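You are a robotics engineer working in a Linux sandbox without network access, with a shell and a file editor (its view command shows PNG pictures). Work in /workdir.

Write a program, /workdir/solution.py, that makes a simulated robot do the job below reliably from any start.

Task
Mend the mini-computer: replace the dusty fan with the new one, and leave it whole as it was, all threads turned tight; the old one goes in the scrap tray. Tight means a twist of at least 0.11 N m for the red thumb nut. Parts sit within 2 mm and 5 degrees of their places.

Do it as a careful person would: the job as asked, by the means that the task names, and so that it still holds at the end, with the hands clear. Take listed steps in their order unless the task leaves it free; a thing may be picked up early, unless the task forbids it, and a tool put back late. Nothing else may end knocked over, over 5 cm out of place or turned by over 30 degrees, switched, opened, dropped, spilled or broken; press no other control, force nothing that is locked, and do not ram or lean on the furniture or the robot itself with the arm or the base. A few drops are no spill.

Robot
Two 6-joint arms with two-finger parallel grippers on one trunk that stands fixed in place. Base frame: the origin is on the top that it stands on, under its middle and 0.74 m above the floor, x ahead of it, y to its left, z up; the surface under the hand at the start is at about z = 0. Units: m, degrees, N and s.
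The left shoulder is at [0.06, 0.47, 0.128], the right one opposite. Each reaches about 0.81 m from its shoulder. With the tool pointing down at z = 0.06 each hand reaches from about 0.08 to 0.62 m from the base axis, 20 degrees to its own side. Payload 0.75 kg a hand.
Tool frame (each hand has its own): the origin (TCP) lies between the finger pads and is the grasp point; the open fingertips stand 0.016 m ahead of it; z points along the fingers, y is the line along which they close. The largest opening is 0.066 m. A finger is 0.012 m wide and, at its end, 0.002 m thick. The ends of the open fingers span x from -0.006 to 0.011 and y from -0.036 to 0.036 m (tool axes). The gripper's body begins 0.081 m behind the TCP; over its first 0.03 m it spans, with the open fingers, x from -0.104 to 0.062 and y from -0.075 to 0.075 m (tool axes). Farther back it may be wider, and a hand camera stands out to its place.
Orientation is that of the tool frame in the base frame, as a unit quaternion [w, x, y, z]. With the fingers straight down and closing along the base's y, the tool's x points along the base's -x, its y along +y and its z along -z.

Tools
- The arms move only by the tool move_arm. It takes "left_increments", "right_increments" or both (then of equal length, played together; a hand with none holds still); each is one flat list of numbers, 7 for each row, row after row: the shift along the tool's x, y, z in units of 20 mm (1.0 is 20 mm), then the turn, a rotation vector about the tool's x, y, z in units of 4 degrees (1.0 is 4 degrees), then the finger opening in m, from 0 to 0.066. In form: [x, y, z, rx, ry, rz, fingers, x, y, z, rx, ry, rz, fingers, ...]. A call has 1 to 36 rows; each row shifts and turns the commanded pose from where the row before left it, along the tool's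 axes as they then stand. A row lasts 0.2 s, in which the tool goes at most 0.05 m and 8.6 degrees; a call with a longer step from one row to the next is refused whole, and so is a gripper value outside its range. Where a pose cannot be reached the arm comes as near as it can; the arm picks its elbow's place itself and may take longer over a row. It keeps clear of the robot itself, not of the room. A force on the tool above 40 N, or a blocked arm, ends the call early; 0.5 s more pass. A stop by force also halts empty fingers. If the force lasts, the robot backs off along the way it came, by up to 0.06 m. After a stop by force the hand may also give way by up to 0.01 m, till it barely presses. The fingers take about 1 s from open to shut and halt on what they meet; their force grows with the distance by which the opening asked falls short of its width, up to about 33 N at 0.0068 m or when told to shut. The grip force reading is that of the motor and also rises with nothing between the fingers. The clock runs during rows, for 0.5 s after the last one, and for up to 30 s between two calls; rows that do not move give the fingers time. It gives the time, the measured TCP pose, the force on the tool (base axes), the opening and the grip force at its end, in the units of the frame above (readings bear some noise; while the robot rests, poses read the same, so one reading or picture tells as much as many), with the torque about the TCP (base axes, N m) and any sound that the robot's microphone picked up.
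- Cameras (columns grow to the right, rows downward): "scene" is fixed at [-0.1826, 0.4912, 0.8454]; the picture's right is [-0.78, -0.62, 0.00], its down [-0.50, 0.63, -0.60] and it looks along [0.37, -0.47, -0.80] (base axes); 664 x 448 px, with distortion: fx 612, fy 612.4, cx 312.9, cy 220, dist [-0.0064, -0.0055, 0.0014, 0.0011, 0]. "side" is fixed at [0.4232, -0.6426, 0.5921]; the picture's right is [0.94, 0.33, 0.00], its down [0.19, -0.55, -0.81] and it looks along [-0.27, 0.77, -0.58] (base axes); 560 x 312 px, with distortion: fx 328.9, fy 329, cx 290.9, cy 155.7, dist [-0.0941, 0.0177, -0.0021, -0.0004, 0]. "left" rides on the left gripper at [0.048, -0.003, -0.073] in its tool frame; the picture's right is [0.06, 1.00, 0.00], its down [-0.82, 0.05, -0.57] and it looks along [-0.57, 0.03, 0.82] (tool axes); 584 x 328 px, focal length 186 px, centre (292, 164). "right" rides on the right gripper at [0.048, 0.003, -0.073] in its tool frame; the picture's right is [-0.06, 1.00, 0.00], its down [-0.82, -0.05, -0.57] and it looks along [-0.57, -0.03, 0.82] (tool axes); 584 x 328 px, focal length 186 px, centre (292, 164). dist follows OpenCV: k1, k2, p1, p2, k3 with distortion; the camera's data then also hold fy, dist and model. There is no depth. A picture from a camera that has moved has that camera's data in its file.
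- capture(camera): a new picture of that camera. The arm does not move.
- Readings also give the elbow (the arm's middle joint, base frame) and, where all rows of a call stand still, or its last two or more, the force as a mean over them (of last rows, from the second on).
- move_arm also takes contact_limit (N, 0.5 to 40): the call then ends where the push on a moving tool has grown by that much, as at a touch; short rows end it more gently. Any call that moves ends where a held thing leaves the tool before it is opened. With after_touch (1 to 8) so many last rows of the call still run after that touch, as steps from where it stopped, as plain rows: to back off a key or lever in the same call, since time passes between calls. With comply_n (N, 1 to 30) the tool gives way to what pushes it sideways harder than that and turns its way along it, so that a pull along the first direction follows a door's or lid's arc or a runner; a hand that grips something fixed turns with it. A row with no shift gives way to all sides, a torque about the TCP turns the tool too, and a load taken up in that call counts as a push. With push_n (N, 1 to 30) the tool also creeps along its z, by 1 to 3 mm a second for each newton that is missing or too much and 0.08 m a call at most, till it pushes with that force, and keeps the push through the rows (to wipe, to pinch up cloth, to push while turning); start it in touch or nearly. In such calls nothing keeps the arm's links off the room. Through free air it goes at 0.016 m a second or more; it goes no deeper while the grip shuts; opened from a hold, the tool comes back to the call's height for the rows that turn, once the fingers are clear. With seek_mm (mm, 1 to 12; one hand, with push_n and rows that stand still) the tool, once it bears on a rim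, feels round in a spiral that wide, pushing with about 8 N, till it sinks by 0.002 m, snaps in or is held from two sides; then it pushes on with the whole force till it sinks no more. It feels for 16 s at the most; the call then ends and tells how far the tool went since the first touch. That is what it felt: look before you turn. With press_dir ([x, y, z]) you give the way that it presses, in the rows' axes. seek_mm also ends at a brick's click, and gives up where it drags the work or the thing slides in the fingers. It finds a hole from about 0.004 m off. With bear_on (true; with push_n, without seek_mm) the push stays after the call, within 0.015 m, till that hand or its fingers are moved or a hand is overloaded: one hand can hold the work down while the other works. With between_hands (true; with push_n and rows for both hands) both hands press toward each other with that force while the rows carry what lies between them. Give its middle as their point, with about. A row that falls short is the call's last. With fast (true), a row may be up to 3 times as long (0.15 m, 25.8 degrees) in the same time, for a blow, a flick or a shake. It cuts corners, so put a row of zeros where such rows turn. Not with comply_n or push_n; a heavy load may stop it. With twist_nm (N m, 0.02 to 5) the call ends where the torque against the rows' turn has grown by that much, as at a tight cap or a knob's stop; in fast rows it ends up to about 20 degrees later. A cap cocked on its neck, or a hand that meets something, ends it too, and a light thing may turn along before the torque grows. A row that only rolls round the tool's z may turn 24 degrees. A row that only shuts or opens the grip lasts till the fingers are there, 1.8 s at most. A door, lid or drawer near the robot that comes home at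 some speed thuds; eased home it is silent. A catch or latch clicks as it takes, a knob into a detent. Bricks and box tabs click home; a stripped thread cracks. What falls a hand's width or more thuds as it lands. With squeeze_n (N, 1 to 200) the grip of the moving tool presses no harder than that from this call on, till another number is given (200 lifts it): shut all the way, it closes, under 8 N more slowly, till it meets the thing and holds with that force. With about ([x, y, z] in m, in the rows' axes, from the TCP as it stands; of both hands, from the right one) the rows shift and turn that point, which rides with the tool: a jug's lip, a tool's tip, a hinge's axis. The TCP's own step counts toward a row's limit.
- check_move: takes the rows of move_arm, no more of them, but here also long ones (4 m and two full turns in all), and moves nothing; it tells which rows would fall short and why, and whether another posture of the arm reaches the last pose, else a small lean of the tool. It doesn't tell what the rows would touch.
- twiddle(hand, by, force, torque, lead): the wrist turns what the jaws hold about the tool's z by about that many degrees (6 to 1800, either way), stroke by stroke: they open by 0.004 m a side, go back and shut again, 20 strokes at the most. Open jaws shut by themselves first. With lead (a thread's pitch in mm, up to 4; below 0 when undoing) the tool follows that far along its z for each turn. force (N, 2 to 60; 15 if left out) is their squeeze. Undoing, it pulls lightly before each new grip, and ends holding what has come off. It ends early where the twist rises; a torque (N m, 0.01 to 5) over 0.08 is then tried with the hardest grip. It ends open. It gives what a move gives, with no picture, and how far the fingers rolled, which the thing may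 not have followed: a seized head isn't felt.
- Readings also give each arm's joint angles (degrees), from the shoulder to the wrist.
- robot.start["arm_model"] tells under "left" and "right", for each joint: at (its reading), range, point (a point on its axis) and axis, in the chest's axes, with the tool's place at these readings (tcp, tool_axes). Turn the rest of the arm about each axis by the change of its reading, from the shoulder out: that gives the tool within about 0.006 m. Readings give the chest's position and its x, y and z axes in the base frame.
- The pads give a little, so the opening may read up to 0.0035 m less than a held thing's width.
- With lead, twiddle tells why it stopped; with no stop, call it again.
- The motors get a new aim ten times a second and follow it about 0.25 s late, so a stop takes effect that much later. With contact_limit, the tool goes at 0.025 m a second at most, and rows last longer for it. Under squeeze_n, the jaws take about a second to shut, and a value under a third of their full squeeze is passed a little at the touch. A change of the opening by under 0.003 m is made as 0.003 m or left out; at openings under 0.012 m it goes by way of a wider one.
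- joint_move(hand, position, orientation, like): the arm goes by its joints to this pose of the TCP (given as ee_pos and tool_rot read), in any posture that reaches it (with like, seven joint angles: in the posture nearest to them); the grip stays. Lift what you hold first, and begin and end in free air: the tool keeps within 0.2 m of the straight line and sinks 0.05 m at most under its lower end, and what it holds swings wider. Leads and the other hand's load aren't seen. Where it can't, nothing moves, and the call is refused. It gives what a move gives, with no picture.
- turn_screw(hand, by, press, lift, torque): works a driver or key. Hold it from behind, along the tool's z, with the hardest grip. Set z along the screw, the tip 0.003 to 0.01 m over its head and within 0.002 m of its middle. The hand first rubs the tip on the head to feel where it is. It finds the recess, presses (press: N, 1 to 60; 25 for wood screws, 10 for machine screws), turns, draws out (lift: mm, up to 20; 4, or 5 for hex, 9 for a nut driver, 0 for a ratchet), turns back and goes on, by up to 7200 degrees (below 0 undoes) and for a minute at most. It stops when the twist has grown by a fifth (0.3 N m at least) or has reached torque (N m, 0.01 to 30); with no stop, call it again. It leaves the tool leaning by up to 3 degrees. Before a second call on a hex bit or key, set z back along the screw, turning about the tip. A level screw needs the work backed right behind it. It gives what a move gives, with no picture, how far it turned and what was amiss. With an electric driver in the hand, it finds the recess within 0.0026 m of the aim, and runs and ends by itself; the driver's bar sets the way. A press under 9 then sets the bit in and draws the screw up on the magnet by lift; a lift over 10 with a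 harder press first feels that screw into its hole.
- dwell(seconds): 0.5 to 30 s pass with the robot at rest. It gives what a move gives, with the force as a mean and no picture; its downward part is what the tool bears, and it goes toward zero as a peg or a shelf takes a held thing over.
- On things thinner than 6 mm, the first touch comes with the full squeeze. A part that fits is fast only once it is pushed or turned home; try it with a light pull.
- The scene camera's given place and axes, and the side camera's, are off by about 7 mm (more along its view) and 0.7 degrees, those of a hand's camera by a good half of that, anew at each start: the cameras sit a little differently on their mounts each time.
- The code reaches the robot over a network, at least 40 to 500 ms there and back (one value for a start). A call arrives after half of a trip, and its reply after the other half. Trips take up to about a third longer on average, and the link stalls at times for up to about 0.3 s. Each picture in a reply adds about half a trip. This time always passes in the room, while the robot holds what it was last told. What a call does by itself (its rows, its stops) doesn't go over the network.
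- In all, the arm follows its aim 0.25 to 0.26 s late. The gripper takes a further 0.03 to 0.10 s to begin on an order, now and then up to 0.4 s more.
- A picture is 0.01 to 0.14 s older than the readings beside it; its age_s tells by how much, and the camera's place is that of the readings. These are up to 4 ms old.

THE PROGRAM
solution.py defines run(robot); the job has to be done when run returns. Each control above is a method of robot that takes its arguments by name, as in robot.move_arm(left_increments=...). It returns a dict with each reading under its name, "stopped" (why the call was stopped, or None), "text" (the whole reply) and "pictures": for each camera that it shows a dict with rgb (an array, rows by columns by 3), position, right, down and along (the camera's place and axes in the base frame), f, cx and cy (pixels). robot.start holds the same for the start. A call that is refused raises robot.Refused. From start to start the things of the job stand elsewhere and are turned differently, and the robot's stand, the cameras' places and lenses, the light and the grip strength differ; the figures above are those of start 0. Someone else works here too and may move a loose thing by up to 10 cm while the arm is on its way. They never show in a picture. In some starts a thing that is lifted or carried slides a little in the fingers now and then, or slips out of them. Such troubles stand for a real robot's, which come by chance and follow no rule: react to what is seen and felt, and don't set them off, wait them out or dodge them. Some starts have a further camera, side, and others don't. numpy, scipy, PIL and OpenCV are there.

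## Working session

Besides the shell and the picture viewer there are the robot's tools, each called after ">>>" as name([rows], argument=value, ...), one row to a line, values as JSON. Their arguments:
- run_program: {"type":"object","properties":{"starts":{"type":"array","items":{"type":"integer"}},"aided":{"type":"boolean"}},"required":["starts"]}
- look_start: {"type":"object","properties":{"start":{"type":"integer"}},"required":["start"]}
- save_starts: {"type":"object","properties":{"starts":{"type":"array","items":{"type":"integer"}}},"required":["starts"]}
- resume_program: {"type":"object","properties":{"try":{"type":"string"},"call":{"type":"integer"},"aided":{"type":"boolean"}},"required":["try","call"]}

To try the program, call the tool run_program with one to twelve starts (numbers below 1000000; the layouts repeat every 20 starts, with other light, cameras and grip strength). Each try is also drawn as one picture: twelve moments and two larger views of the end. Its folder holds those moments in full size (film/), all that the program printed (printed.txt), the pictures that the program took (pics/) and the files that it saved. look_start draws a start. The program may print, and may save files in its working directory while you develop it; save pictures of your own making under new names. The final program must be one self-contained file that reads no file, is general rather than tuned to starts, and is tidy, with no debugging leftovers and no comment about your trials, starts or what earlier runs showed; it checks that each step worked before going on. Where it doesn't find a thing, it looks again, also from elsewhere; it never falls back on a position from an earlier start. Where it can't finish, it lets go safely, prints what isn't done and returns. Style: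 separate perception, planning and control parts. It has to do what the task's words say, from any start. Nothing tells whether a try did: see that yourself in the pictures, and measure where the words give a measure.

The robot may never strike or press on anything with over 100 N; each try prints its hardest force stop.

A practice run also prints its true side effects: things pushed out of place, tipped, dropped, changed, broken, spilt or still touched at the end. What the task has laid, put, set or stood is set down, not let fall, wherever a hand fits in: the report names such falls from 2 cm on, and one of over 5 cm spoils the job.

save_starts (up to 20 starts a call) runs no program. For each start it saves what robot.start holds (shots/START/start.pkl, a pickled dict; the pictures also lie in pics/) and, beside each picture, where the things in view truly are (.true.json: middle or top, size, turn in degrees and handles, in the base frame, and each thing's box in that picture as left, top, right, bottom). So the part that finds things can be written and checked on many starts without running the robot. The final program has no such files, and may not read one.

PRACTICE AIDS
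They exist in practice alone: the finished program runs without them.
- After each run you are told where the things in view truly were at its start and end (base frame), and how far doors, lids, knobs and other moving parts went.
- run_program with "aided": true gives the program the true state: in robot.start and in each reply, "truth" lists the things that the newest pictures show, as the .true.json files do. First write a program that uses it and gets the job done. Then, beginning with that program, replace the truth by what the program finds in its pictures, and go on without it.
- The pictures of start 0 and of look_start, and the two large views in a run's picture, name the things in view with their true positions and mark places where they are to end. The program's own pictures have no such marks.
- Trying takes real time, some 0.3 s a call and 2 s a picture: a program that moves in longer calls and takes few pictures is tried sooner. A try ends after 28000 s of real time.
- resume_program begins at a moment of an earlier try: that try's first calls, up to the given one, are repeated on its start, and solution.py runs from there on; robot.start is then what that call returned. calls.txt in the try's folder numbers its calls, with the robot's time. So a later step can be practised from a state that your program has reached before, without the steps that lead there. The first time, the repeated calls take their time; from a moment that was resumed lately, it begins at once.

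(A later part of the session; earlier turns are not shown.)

View /workdir/runs/049_start134/film.png

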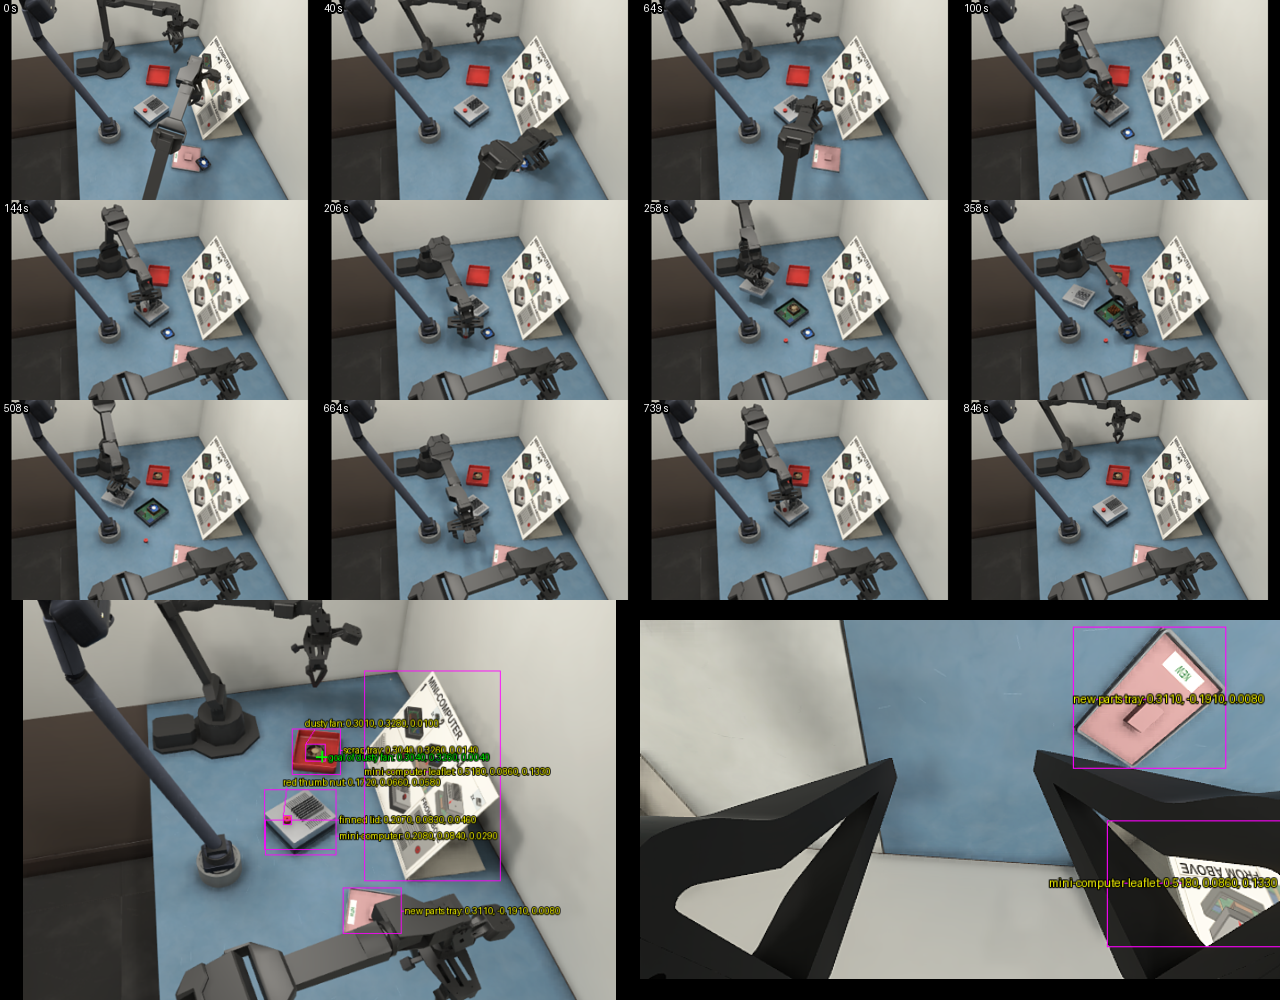

